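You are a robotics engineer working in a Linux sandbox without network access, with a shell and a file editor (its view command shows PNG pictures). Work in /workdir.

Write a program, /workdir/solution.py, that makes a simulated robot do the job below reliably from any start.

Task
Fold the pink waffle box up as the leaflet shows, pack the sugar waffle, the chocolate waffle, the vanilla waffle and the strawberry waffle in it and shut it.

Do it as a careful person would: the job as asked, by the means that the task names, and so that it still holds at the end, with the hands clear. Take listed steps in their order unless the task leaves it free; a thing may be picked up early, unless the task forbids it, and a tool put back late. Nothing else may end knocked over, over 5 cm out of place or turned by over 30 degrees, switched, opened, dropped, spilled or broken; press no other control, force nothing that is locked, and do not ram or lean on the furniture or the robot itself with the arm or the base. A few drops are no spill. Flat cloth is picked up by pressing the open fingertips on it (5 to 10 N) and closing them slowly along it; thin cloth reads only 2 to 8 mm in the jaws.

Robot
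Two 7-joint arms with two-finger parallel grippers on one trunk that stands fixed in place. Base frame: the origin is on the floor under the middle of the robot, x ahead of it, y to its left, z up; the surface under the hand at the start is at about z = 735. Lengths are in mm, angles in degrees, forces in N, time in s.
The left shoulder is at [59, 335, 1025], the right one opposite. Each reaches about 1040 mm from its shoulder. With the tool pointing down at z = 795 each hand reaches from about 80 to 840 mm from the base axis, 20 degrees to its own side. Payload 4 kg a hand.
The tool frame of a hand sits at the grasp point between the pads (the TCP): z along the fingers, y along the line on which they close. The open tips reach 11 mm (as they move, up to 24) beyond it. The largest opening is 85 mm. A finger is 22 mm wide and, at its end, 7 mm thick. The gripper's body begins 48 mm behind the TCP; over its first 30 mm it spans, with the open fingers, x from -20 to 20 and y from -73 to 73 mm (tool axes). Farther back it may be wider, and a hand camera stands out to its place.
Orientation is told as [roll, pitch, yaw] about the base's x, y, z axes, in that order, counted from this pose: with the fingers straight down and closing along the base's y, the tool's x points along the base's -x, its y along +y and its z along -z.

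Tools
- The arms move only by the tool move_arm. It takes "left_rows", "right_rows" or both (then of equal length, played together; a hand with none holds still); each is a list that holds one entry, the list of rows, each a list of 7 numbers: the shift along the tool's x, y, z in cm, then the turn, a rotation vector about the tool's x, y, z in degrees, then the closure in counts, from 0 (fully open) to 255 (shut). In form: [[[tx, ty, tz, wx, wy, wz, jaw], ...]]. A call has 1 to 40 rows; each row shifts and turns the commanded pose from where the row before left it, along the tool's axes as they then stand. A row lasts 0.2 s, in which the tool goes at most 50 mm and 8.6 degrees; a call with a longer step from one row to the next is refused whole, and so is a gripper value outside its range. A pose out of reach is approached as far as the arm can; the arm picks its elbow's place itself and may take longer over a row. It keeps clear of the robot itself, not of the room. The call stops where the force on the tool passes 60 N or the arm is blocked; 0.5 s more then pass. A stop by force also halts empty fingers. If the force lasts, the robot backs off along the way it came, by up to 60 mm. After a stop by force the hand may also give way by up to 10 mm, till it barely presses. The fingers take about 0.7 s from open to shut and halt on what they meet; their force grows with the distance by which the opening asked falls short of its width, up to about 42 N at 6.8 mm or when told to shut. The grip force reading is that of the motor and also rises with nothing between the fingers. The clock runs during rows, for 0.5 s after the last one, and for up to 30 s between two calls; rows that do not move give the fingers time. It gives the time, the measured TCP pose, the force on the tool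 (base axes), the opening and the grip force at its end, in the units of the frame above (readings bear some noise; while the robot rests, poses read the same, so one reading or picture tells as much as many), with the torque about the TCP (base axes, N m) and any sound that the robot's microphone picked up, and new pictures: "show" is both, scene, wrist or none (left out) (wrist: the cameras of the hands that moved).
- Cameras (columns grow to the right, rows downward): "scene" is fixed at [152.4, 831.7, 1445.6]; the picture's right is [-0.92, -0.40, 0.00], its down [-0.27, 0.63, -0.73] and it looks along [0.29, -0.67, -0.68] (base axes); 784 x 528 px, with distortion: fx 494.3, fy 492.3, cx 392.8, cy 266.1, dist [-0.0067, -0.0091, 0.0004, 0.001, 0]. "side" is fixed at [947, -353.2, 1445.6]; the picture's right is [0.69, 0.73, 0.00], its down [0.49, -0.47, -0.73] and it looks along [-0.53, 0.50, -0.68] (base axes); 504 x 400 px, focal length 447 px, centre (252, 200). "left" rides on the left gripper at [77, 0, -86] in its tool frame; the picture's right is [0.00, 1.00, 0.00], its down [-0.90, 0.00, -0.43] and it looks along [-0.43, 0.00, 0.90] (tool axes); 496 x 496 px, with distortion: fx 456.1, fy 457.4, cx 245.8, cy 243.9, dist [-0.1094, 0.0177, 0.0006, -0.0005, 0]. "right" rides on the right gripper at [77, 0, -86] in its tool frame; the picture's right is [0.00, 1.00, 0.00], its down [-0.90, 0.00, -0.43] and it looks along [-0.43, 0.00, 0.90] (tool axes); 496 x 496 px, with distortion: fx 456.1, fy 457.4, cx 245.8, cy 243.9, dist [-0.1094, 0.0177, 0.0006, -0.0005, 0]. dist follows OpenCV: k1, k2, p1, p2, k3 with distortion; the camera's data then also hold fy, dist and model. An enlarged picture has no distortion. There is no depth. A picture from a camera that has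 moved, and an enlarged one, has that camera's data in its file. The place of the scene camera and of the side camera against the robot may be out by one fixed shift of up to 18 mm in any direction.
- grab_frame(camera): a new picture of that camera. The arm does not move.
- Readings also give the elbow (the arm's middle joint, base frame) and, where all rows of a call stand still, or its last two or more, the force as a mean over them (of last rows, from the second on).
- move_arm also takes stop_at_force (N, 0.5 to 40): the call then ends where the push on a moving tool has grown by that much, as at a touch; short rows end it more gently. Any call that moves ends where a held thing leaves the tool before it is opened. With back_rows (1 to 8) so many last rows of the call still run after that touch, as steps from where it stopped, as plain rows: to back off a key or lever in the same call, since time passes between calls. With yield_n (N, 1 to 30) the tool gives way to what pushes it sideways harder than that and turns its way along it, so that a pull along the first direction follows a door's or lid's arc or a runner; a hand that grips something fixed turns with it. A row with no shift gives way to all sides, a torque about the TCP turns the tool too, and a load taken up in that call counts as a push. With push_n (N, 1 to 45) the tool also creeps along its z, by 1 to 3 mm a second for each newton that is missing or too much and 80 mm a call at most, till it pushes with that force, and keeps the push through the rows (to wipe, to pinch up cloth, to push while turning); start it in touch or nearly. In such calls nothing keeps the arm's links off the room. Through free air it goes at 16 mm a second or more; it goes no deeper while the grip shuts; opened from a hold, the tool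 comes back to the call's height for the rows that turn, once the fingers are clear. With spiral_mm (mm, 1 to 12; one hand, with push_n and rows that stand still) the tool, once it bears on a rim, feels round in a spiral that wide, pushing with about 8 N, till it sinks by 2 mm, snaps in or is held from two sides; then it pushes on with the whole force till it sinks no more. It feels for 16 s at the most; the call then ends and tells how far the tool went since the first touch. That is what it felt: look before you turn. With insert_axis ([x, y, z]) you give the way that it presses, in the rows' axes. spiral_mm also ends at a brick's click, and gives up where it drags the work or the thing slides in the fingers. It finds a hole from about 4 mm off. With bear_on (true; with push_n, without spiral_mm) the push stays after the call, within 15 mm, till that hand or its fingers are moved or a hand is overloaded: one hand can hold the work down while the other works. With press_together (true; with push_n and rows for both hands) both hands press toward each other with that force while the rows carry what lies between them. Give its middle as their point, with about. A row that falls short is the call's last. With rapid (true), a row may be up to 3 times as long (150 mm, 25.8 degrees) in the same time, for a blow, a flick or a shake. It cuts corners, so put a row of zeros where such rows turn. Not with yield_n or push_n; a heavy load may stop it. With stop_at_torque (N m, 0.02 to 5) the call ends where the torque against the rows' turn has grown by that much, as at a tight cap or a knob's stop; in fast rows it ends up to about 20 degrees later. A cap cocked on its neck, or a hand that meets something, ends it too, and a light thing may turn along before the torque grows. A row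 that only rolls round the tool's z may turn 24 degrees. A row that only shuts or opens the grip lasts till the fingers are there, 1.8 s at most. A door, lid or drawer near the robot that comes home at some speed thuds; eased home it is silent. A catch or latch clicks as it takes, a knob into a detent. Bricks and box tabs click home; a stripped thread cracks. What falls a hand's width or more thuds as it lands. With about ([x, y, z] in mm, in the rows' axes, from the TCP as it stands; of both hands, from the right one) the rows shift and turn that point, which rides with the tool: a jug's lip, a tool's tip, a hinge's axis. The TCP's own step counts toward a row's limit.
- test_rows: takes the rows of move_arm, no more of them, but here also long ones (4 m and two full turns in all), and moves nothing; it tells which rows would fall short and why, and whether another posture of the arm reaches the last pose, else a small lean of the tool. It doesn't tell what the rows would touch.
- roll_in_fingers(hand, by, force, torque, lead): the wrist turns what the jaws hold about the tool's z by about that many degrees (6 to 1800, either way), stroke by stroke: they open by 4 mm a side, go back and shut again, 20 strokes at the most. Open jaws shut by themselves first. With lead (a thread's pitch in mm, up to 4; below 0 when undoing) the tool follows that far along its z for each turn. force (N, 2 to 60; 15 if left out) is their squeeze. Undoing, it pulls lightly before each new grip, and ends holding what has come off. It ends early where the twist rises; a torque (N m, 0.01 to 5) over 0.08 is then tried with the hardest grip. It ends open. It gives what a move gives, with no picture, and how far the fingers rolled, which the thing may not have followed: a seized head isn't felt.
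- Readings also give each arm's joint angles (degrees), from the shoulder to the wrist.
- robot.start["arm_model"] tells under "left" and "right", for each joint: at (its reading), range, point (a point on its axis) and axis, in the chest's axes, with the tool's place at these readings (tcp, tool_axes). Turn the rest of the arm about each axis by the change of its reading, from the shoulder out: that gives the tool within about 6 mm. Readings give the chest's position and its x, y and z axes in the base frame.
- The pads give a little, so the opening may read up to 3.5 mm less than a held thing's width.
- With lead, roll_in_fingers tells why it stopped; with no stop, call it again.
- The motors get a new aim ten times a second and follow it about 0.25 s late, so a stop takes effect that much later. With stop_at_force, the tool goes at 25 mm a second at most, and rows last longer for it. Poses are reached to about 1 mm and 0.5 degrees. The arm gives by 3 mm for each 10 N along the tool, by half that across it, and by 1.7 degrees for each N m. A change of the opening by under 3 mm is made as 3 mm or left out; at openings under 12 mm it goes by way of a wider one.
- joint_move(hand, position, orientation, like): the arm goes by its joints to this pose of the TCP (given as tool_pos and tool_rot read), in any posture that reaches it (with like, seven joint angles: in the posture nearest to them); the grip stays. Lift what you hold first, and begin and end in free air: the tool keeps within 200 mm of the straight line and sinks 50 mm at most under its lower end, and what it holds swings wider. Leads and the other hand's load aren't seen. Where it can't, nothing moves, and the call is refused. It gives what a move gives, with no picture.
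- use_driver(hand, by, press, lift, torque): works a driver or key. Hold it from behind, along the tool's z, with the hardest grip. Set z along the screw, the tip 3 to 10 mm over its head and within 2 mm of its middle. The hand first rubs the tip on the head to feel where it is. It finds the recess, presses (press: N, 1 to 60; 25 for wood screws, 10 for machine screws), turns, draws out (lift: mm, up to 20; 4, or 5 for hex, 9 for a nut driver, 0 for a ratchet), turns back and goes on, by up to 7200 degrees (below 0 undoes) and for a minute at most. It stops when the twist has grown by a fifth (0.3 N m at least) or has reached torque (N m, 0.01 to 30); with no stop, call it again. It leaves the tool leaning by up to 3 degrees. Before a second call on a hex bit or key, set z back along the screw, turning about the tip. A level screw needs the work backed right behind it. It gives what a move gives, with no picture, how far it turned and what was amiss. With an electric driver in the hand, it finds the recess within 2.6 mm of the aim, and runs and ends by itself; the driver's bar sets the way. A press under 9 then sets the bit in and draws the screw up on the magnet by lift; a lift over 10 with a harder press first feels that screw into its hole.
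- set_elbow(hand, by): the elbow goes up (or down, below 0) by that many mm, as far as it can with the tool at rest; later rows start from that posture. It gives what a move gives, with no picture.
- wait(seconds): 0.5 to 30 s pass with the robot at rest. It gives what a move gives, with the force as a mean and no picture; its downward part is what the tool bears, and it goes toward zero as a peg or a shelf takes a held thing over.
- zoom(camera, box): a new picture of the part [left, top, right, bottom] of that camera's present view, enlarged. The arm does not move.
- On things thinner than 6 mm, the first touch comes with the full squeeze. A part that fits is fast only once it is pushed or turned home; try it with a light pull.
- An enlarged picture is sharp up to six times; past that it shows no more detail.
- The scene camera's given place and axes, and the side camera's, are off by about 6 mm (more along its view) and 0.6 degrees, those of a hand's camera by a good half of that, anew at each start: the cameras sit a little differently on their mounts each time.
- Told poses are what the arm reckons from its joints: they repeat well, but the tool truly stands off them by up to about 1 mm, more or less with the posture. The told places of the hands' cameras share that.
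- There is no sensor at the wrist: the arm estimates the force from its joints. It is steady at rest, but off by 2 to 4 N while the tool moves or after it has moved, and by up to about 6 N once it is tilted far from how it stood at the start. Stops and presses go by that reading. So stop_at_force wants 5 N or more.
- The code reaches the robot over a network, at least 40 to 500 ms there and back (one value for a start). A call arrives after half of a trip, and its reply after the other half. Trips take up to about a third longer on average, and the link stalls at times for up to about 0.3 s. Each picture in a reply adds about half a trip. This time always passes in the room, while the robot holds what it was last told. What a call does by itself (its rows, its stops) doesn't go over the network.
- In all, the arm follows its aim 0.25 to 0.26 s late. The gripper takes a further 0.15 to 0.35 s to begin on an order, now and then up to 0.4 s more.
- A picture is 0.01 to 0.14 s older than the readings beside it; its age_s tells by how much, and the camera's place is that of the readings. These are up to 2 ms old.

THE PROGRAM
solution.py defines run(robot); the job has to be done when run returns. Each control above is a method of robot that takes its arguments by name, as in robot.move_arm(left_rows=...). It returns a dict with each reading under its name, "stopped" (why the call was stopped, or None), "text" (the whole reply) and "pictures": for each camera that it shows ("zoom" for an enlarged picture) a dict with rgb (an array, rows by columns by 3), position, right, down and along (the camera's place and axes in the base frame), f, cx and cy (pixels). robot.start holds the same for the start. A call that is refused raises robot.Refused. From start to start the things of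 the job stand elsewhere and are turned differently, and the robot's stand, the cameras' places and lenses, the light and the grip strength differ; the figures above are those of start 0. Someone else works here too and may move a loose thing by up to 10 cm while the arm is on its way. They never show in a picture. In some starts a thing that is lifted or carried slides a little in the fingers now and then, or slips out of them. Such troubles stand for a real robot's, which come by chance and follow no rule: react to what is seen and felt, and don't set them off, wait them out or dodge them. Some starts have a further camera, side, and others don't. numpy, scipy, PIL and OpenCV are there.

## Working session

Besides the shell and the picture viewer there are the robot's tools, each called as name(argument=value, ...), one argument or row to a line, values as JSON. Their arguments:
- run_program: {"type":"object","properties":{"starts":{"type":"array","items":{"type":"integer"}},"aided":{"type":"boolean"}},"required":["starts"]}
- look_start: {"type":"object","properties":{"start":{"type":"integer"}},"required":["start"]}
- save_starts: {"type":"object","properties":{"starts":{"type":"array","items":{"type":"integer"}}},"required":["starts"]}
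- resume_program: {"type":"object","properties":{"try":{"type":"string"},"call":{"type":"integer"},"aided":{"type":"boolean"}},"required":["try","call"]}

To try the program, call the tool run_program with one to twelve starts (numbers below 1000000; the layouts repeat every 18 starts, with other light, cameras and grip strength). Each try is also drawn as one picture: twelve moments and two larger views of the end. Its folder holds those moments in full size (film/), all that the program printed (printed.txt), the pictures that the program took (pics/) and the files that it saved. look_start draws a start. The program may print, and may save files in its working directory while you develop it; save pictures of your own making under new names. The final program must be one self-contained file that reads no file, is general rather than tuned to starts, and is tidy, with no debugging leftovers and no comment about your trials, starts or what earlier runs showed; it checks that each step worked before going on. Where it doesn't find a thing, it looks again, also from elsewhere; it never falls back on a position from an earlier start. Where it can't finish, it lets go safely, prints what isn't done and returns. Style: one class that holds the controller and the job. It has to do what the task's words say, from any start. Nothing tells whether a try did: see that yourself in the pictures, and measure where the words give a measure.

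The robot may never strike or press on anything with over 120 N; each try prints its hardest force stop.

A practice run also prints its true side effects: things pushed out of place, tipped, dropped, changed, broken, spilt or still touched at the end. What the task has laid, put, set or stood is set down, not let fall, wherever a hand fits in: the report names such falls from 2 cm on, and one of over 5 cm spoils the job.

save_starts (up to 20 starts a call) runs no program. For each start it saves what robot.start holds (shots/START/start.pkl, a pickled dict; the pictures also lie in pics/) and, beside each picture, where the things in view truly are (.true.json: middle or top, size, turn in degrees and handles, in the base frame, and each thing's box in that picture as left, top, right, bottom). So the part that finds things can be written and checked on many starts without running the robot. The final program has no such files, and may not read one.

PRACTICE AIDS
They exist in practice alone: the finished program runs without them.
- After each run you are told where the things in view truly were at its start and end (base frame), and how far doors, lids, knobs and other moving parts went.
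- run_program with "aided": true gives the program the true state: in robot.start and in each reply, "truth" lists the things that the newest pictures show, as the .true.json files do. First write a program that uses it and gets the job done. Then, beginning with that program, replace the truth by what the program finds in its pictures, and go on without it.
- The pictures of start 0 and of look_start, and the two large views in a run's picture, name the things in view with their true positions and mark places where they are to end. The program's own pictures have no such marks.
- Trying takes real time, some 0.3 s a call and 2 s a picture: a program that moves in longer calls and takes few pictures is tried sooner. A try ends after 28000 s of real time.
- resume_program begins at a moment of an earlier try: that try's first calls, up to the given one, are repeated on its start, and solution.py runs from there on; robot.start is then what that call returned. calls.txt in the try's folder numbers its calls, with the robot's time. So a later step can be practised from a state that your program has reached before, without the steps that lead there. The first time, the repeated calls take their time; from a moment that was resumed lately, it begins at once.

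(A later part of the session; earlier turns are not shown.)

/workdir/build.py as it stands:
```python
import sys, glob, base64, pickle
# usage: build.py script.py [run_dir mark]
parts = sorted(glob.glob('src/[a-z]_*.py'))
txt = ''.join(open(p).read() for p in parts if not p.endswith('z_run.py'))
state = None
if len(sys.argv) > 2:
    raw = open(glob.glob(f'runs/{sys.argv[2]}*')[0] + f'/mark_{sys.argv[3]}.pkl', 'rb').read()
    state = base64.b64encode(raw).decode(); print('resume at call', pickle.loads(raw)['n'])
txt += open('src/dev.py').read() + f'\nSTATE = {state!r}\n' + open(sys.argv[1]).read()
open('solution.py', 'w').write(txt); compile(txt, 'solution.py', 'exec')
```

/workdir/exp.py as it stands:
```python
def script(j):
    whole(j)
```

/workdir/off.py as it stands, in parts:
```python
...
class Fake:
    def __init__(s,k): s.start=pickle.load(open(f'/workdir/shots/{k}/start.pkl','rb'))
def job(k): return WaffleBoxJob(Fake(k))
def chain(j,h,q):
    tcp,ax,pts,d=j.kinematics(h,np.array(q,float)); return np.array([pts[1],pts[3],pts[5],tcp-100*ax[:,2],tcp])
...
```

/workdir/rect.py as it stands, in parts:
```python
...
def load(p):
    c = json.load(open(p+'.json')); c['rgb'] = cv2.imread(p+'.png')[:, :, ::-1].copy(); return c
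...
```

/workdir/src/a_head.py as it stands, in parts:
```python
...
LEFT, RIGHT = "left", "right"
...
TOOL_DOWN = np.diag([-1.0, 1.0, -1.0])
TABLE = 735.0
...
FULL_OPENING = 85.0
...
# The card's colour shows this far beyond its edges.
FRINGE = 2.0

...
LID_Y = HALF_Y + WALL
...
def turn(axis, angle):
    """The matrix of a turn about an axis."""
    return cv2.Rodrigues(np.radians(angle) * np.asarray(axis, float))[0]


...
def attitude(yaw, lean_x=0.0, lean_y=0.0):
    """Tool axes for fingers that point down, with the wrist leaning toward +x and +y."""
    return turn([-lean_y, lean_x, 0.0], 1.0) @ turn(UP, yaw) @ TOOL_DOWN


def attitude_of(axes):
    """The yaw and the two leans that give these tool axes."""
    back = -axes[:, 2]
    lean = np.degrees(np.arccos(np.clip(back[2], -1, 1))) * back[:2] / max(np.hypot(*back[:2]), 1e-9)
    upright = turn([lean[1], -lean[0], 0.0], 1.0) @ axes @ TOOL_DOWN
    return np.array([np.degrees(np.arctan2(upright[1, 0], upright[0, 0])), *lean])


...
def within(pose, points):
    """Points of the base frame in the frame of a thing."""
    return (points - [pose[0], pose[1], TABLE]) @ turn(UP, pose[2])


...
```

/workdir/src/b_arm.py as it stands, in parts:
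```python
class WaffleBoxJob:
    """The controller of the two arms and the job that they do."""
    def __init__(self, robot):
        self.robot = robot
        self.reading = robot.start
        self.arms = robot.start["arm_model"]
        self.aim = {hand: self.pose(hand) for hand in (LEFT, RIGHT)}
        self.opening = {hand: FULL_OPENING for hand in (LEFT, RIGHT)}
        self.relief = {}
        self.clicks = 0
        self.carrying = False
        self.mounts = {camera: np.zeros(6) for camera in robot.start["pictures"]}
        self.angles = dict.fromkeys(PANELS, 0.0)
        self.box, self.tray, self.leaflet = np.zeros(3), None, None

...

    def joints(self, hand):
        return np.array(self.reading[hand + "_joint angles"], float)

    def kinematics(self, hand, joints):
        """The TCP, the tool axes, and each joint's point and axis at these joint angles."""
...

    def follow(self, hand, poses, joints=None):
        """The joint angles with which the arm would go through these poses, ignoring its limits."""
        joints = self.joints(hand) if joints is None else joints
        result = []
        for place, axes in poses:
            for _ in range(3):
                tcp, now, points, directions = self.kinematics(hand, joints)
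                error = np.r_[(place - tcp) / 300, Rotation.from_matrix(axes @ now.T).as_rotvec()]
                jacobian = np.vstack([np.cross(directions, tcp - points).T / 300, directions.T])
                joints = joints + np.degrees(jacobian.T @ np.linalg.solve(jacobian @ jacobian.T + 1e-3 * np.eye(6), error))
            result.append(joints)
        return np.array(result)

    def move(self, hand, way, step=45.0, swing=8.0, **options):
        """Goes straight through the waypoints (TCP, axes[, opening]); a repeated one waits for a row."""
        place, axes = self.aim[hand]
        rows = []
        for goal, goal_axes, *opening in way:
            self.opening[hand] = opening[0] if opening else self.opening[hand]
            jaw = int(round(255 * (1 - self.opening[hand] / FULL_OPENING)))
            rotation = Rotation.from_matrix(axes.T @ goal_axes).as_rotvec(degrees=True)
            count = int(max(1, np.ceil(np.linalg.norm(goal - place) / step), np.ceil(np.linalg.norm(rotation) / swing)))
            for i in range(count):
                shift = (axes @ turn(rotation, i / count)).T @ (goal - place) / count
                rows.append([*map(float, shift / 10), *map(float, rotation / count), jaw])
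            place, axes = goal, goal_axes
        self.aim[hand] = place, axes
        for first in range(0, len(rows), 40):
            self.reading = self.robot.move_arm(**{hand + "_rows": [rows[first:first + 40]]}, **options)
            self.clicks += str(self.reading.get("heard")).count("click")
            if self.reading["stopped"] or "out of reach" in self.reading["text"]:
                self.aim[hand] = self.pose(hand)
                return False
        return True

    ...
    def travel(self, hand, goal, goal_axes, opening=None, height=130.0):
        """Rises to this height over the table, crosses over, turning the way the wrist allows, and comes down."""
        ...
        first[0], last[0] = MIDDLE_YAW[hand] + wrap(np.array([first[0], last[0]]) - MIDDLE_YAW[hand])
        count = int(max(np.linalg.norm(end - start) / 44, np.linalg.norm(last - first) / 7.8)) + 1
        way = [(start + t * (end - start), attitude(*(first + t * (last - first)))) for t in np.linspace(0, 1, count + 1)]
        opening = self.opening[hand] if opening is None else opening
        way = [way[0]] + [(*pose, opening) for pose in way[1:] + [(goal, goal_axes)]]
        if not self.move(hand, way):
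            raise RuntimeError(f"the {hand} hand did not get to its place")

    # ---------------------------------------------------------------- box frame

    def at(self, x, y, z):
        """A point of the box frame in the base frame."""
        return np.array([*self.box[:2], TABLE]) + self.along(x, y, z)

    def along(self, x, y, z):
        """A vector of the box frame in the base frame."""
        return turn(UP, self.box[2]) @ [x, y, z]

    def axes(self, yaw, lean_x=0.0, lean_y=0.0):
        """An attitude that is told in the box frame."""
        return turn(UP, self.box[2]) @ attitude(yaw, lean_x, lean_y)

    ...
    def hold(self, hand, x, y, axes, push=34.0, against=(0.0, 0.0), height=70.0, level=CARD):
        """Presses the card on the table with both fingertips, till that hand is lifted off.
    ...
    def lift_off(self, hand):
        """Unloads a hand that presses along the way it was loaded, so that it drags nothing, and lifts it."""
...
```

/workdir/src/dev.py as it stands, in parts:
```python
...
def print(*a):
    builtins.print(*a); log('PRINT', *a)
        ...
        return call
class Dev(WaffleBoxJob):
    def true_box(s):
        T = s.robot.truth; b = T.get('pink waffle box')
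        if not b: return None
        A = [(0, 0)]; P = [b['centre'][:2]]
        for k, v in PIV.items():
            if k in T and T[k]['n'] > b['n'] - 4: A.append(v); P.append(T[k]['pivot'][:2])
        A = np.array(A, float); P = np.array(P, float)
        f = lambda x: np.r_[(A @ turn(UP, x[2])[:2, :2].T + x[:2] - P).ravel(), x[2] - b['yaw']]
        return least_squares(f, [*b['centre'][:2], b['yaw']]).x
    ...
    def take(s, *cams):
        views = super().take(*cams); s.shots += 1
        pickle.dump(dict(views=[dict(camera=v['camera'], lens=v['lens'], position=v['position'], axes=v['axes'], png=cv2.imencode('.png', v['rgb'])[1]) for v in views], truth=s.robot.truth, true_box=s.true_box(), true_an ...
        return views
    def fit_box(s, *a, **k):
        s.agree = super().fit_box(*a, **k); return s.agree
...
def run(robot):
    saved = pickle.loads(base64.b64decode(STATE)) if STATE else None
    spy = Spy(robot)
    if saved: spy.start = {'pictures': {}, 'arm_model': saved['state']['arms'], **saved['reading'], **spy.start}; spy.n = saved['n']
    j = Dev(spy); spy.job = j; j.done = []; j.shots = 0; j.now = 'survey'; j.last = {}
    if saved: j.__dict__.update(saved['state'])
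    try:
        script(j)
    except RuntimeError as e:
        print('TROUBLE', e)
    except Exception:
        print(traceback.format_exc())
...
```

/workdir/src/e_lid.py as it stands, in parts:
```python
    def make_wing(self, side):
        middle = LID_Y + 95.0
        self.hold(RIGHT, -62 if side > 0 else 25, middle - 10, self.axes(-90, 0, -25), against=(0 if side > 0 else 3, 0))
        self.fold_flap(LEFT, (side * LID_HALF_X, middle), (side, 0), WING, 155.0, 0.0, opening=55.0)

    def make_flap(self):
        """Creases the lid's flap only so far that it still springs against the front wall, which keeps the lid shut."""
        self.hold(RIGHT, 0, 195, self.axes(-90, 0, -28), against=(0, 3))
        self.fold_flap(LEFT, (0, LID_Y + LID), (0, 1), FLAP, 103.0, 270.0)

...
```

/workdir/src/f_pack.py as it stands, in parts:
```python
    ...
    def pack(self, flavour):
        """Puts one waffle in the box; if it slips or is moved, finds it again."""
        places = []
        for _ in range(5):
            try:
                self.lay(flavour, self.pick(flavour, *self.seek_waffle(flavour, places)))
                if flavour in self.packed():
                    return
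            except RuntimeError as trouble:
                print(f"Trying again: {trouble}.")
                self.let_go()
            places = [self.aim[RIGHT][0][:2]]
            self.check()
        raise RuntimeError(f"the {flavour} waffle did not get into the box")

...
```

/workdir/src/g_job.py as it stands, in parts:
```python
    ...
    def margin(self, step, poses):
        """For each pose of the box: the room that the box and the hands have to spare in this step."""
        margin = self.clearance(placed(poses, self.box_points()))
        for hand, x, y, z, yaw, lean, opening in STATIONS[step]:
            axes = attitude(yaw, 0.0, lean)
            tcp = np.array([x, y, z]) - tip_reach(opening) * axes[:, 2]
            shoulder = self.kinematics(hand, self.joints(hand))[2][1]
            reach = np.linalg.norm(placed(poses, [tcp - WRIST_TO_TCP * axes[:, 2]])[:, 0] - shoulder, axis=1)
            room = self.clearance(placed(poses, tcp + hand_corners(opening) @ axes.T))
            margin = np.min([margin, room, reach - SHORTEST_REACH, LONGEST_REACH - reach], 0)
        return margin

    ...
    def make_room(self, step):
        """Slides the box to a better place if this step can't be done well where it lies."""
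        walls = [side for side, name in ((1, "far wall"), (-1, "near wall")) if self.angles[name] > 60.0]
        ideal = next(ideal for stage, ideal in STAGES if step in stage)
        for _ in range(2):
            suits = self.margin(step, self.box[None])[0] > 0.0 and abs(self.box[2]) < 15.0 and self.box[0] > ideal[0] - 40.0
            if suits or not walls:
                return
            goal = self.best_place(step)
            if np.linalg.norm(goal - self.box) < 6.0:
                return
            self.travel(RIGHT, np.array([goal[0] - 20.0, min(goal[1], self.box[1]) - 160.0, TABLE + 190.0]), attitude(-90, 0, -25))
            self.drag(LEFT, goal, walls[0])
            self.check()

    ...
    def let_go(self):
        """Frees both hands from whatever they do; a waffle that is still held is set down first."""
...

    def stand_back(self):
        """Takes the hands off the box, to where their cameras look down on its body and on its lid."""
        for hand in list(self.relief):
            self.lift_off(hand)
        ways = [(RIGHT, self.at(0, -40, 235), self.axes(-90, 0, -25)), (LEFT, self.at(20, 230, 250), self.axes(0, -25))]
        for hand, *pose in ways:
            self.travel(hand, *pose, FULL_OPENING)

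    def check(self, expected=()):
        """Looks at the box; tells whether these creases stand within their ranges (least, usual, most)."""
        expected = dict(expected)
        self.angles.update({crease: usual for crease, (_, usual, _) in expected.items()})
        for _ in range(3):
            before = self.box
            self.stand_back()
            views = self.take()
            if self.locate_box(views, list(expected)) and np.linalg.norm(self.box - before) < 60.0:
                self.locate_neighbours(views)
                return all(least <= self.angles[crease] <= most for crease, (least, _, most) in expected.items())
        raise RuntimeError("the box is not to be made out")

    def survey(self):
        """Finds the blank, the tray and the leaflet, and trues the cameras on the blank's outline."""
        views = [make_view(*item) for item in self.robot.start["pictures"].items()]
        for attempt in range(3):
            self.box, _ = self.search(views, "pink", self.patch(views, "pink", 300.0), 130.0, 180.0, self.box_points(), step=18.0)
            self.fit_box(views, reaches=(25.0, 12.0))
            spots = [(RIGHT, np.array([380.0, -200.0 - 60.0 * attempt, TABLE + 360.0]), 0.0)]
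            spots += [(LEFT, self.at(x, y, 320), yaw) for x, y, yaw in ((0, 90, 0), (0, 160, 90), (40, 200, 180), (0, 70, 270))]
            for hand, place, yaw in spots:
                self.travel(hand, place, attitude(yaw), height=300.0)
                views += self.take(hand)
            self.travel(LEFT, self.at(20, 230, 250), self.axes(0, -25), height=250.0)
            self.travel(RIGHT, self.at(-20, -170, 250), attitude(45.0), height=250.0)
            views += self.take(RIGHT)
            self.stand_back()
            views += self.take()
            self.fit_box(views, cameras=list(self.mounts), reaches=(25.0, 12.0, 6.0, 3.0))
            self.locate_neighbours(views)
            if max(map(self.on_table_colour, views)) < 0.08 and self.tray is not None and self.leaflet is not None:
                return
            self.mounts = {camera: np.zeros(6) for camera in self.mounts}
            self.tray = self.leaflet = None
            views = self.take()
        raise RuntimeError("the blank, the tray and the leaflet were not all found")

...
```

```bash
cd /workdir; python3 - <<'E'
p='src/a_head.py'; s=open(p).read()
s=s.replace("FRINGE = 2.0","FRINGE = 1.7")
s=s.replace('''        self.arms = robot.start["arm_model"]
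''','''        chest = np.array(robot.start["chest axes"], float).T
        self.shoulder = {hand: robot.start["chest position"] + chest @ robot.start["arm_model"][hand]["point"][1] for hand in (LEFT, RIGHT)}
''')
open(p,'w').write(s)

p='src/b_arm.py'; s=open(p).read()
a=s.index('    def joints(self'); b=s.index('    def move(self')
kin=s[a:s.index('    def follow(self')]
s=s[:a]+s[b:]
s=s.replace('''    # ---------------------------------------------------------------- box frame
''','''    def swing_to(self, hand, goal, goal_axes):
        """Goes by the joints to a pose in free air, into a posture with the elbow outward and room for the wrist to turn."""
        mirror = 1.0 if hand == RIGHT else -1.0
        bearing = mirror * np.degrees(np.arctan2(*(goal - self.shoulder[hand])[1::-1]))
        like = [bearing - 20.0, 35.0, -30.0, 85.0, 15.0, 65.0, min(160.0 + mirror * attitude_of(goal_axes)[0] - bearing, 165.0)]
        orientation = Rotation.from_matrix(goal_axes @ TOOL_DOWN).as_euler("xyz", degrees=True)
        try:
            self.reading = self.robot.joint_move(hand=hand, position=goal.tolist(), orientation=orientation.tolist(), like=[*map(float, like)])
        except self.robot.Refused:
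            self.travel(hand, goal, goal_axes)
        self.aim[hand] = self.pose(hand)

    # ---------------------------------------------------------------- box frame
''')
open(p,'w').write(s)

p='src/dev.py'; s=open(p).read()
s=s.replace('class Dev(WaffleBoxJob):\n','class Dev(WaffleBoxJob):\n'+kin)
s=s.replace("j = Dev(spy); spy.job = j;","j = Dev(spy); j.arms = spy.start['arm_model']; spy.job = j;")
open(p,'w').write(s)

p='src/g_job.py'; s=open(p).read()
s=s.replace('''            shoulder = self.kinematics(hand, self.joints(hand))[2][1]
''','').replace("[:, 0] - shoulder, axis=1)","[:, 0] - self.shoulder[hand], axis=1)")
s=s.replace("min(goal[1], self.box[1]) - 160.0, TABLE + 190.0]), attitude(-90, 0, -25))","min(goal[1], self.box[1]) - 200.0, TABLE + 190.0]), attitude(-90, 0, -35))")
a=s.index('    def stand_back(self)'); b=s.index('    def check(self')
s=s[:a]+'''    def stand_back(self):
        """Takes the hands off the box, to where their cameras look down on its body and on its lid."""
        for hand in list(self.relief):
            self.lift_off(hand)
        ways = [(LEFT, self.at(0, 230, 250), self.axes(90, 0, 25)), (RIGHT, self.at(0, -120, 235), self.axes(-90, 0, -35))]
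        for hand, *pose in ways[::-1] if within(self.box, self.aim[RIGHT][0])[1] > 50.0 else ways:
            self.travel(hand, *pose, FULL_OPENING)

    def recover(self, trouble):
        """Gets both arms free and into their usual postures after a step has gone wrong."""
        print(f"Trying again: {trouble}.")
        self.let_go()
        self.stand_back()
        for hand in (LEFT, RIGHT):
            self.swing_to(hand, *self.aim[hand])

'''+s[b:]
a=s.index('            spots = [(RIGHT'); b=s.index('            self.fit_box(views, cameras=list')
s=s[:a]+'''            aside = min(self.box[1] - 380.0, self.aim[LEFT][0][1] - 260.0) - 80.0 * attempt
            self.swing_to(RIGHT, np.array([340.0, aside, TABLE + 360.0]), attitude(-10.0))
            self.swing_to(LEFT, self.at(0, 90, 320), attitude(15.0))
            views += self.take(LEFT, RIGHT)
            for x, y, yaw in ((40, 200, 180), (0, 120, 265)):
                self.travel(LEFT, self.at(x, y, 320), attitude(yaw))
                views += self.take(LEFT)
            self.stand_back()
            views += self.take()
            self.travel(RIGHT, self.at(40, -60, 280), attitude(-170.0))
            views += self.take(RIGHT)
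'''+s[b:]
s=s.replace('''                print(f"Trying again: {trouble}.")
                self.let_go()
            if self.check''','''                self.recover(trouble)
            if self.check''')
open(p,'w').write(s)

p='src/f_pack.py'; s=open(p).read()
s=s.replace('''                print(f"Trying again: {trouble}.")
                self.let_go()
            places = [self.aim[RIGHT][0][:2]]
''','''                places = [self.aim[RIGHT][0][:2]]
                self.recover(trouble)
''')
open(p,'w').write(s)

p='src/e_lid.py'; s=open(p).read()
s=s.replace('''        middle = LID_Y + 95.0
''','''        middle = LID_Y + 95.0
        self.travel(LEFT, self.at(side * 175, middle, 95), self.axes(0), 55.0, height=70.0)
''')
s=s.replace('''        self.hold(RIGHT, 0, 195, self.axes''','''        self.travel(LEFT, self.at(0, 370, 95), self.axes(270), 70.0, height=70.0)
        self.hold(RIGHT, 0, 195, self.axes''')
open(p,'w').write(s)

p='off.py'; s=open(p).read()
s=s.replace("def job(k): return WaffleBoxJob(Fake(k))","def job(k):\n    j=WaffleBoxJob(Fake(k)); j.arms=j.robot.start['arm_model']; return j")
open(p,'w').write(s)
E
cat > fake.py <<'E'
# dry run against a kinematic stand-in: catches typos before a real try, and tells how near the hands come to each other
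import sys,pickle,os,numpy as np,json
from scipy.spatial.transform import Rotation as Ro
k=int(sys.argv[1]); src=open('/workdir/solution.py').read(); os.makedirs('/tmp/fake',exist_ok=True); os.chdir('/tmp/fake'); os.system('rm -f /tmp/fake/*')
G={}; exec(compile(src,'solution.py','exec'),G)
def balls(w):
    t=G['tip_reach'](w); B=[]
    for s in(-1,1):
        B+=[(0,s*(w/2+3),t-8,11),(0,s*(w/2+10),t-28,14),(0,s*(w/2+15),t-48,20),(0,s*42,-62,24),(55,s*22,-125,28)]
    return np.array(B+[(0,0,-85,42),(77,0,-98,26),(-25,0,-104,32)]+[(0,0,-z,50) for z in range(125,330,25)])
class R:
    Refused=KeyError
    def __init__(s):
        s.start=pickle.load(open(f'/workdir/shots/{k}/start.pkl','rb')); s.r={a:b for a,b in s.start.items() if a not in('pictures','arm_model')}; s.r['text']=''; s.near={}
    def pose(s,h): return np.array(s.r[h+'_tool_pos']),Ro.from_euler('xyz',s.r[h+'_tool_rot'],degrees=True).as_matrix()@G['TOOL_DOWN']
    def gap(s):
        P=[]
        for h in('left','right'):
            p,A=s.pose(h); b=balls(min(85,s.r[h+'_width'])); P.append((p+b[:,:3]@A.T,b[:,3]))
        d=(np.linalg.norm(P[0][0][:,None]-P[1][0][None],axis=2)-P[0][1][:,None]-P[1][1][None]).min()
        f=sys._getframe(); names=[]
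        while f: names.append(f.f_code.co_name); f=f.f_back
        key='/'.join(n for n in names[::-1] if n not in('<module>','run','script','whole','fold','<lambda>','call','move','move_arm','gap'))
        s.near[key]=min(s.near.get(key,999),d)
    def move_arm(s,**kw):
        s.r=dict(s.r)
        for h in('left','right'):
            if h+'_rows' in kw:
                rows=kw[h+'_rows'][0]; assert 1<=len(rows)<=40
                p,A=s.pose(h)
                for w in rows:
                    assert np.linalg.norm(w[:3])<=5 and np.linalg.norm(w[3:6])<=8.6 and 0<=w[6]<=255,w
                    p=p+A@w[:3]*10; A=A@Ro.from_rotvec(w[3:6],degrees=True).as_matrix()
                    s.r[h+'_tool_pos']=list(p); s.r[h+'_tool_rot']=list(Ro.from_matrix(A@G['TOOL_DOWN']).as_euler('xyz',degrees=True)); s.r[h+'_width']=85*(1-w[6]/255); s.gap()
                s.r[h+'_wrist_force']=[0,0,kw.get('push_n',0)]; s.r['clock']+=.2*len(rows)+.7
        json.dumps(kw); return s.r
    def joint_move(s,hand,position,orientation,like):
        json.dumps([position,orientation,like]); s.r=dict(s.r); s.r[hand+'_tool_pos']=position; s.r[hand+'_tool_rot']=orientation; s.gap(); return s.r
    def wait(s,seconds): assert .5<=seconds<=30; s.r['clock']+=seconds; return s.r
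    def grab_frame(s,camera): return dict(s.r,pictures={camera:s.start['pictures'][camera]})
J=G['WaffleBoxJob']; real=J.locate_box
def lb(s,v,c=()):
    a=dict(s.angles); b=s.box
    if not hasattr(s,'once') and c: s.once=1; real(s,v,c)
    s.angles=a; s.box=b; return True
J.locate_box=lb; J.packed=lambda s:set(G['BEDS']); J.waffle_near=lambda s,f,p,t:np.array([p[0],p[1],s.box[2]])
r=R(); G['run'](r); print('clock',r.r['clock'])
for key,d in r.near.items():
    if d<70: print(f'{d:5.0f}',key)
E
python3 build.py exp.py; python3 fake.py 9; python3 fake.py 1
```

```text
Traceback (most recent call last):
  File "solution.py", line 1165, in run
    script(j)
    ~~~~~~^^^
  File "solution.py", line 1181, in script
    whole(j)
    ~~~~~^^^
  File "solution.py", line 1172, in whole
    j.survey(); j.done.append('survey'); j.locate_box(j.take()); log('MOUNTS', {k: np.round(v, 2).tolist() for k, v in j.mounts.items()}); j.mark('survey')
    ~~~~~~~~^^
  File "solution.py", line 1011, in survey
    self.swing_to(RIGHT, np.array([340.0, aside, TABLE + 360.0]), attitude(-10.0))
    ~~~~~~~~~~~~~^^^^^^^^^^^^^^^^^^^^^^^^^^^^^^^^^^^^^^^^^^^^^^^^^^^^^^^^^^^^^^^^^
  File "solution.py", line 317, in swing_to
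    bearing = mirror * np.degrees(np.arctan2(*(goal - self.shoulder[hand])[1::-1]))
                                                      ^^^^^^^^^^^^^
AttributeError: 'Dev' object has no attribute 'shoulder'

clock 0.0
Traceback (most recent call last):
  File "solution.py", line 1165, in run
    script(j)
    ~~~~~~^^^
  File "solution.py", line 1181, in script
    whole(j)
    ~~~~~^^^
  File "solution.py", line 1172, in whole
    j.survey(); j.done.append('survey'); j.locate_box(j.take()); log('MOUNTS', {k: np.round(v, 2).tolist() for k, v in j.mounts.items()}); j.mark('survey')
    ~~~~~~~~^^
  File "solution.py", line 1011, in survey
    self.swing_to(RIGHT, np.array([340.0, aside, TABLE + 360.0]), attitude(-10.0))
    ~~~~~~~~~~~~~^^^^^^^^^^^^^^^^^^^^^^^^^^^^^^^^^^^^^^^^^^^^^^^^^^^^^^^^^^^^^^^^^
  File "solution.py", line 317, in swing_to
    bearing = mirror * np.degrees(np.arctan2(*(goal - self.shoulder[hand])[1::-1]))
                                                      ^^^^^^^^^^^^^
AttributeError: 'Dev' object has no attribute 'shoulder'

clock 0.0
```

```bash
cd /workdir; python3 - <<'E'
p='src/b_arm.py'; s=open(p).read()
s=s.replace('''        self.arms = robot.start["arm_model"]
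''','''        chest = np.array(robot.start["chest axes"], float).T
        self.shoulder = {hand: robot.start["chest position"] + chest @ robot.start["arm_model"][hand]["point"][1] for hand in (LEFT, RIGHT)}
''')
open(p,'w').write(s)
E
python3 build.py exp.py; python3 fake.py 9; python3 fake.py 1
```

```text
ALL DONE, clicks 0
clock 550.0999999999998
   57 make_wall/fold_flap/catch_edge/travel
   60 make_wall/fold_flap/catch_edge
    2 make_wall/fold_flap
   30 check/stand_back/lift_off
   23 check/stand_back/travel
   17 make_ears/fold_ear/travel
    8 make_ears/fold_ear
   32 make_front/raise_front
   26 make_front/roll_front
   57 make_front/lock_front/travel
   57 make_front/lock_front
   54 make_front/lock_front/shift
   70 make_wing/fold_flap/catch_edge/travel
   47 make_wing/fold_flap/catch_edge
    1 make_wing/fold_flap
   65 make_flap/fold_flap/catch_edge/travel
   46 make_flap/fold_flap/catch_edge
   -2 make_flap/fold_flap
   27 raise_back
   67 shut_lid
   68 shut_lid/lift_off
Trying again: the chocolate waffle is not to be found.
Trying again: the chocolate waffle is not to be found.
Trying again: the chocolate waffle is not to be found.
Trying again: the chocolate waffle is not to be found.
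Trying again: the chocolate waffle is not to be found.
Trying again: the chocolate waffle did not get into the box.
ALL DONE, clicks 0
clock 616.0999999999995
   57 make_wall/fold_flap/catch_edge/travel
   60 make_wall/fold_flap/catch_edge
    2 make_wall/fold_flap
   30 check/stand_back/lift_off
   23 check/stand_back/travel
   17 make_ears/fold_ear/travel
    8 make_ears/fold_ear
   32 make_front/raise_front
   26 make_front/roll_front
   57 make_front/lock_front/travel
   57 make_front/lock_front
   54 make_front/lock_front/shift
   70 make_wing/fold_flap/catch_edge/travel
   47 make_wing/fold_flap/catch_edge
    1 make_wing/fold_flap
   65 make_flap/fold_flap/catch_edge/travel
   46 make_flap/fold_flap/catch_edge
   -2 make_flap/fold_flap
   27 raise_back
   67 shut_lid
   68 shut_lid/lift_off
```

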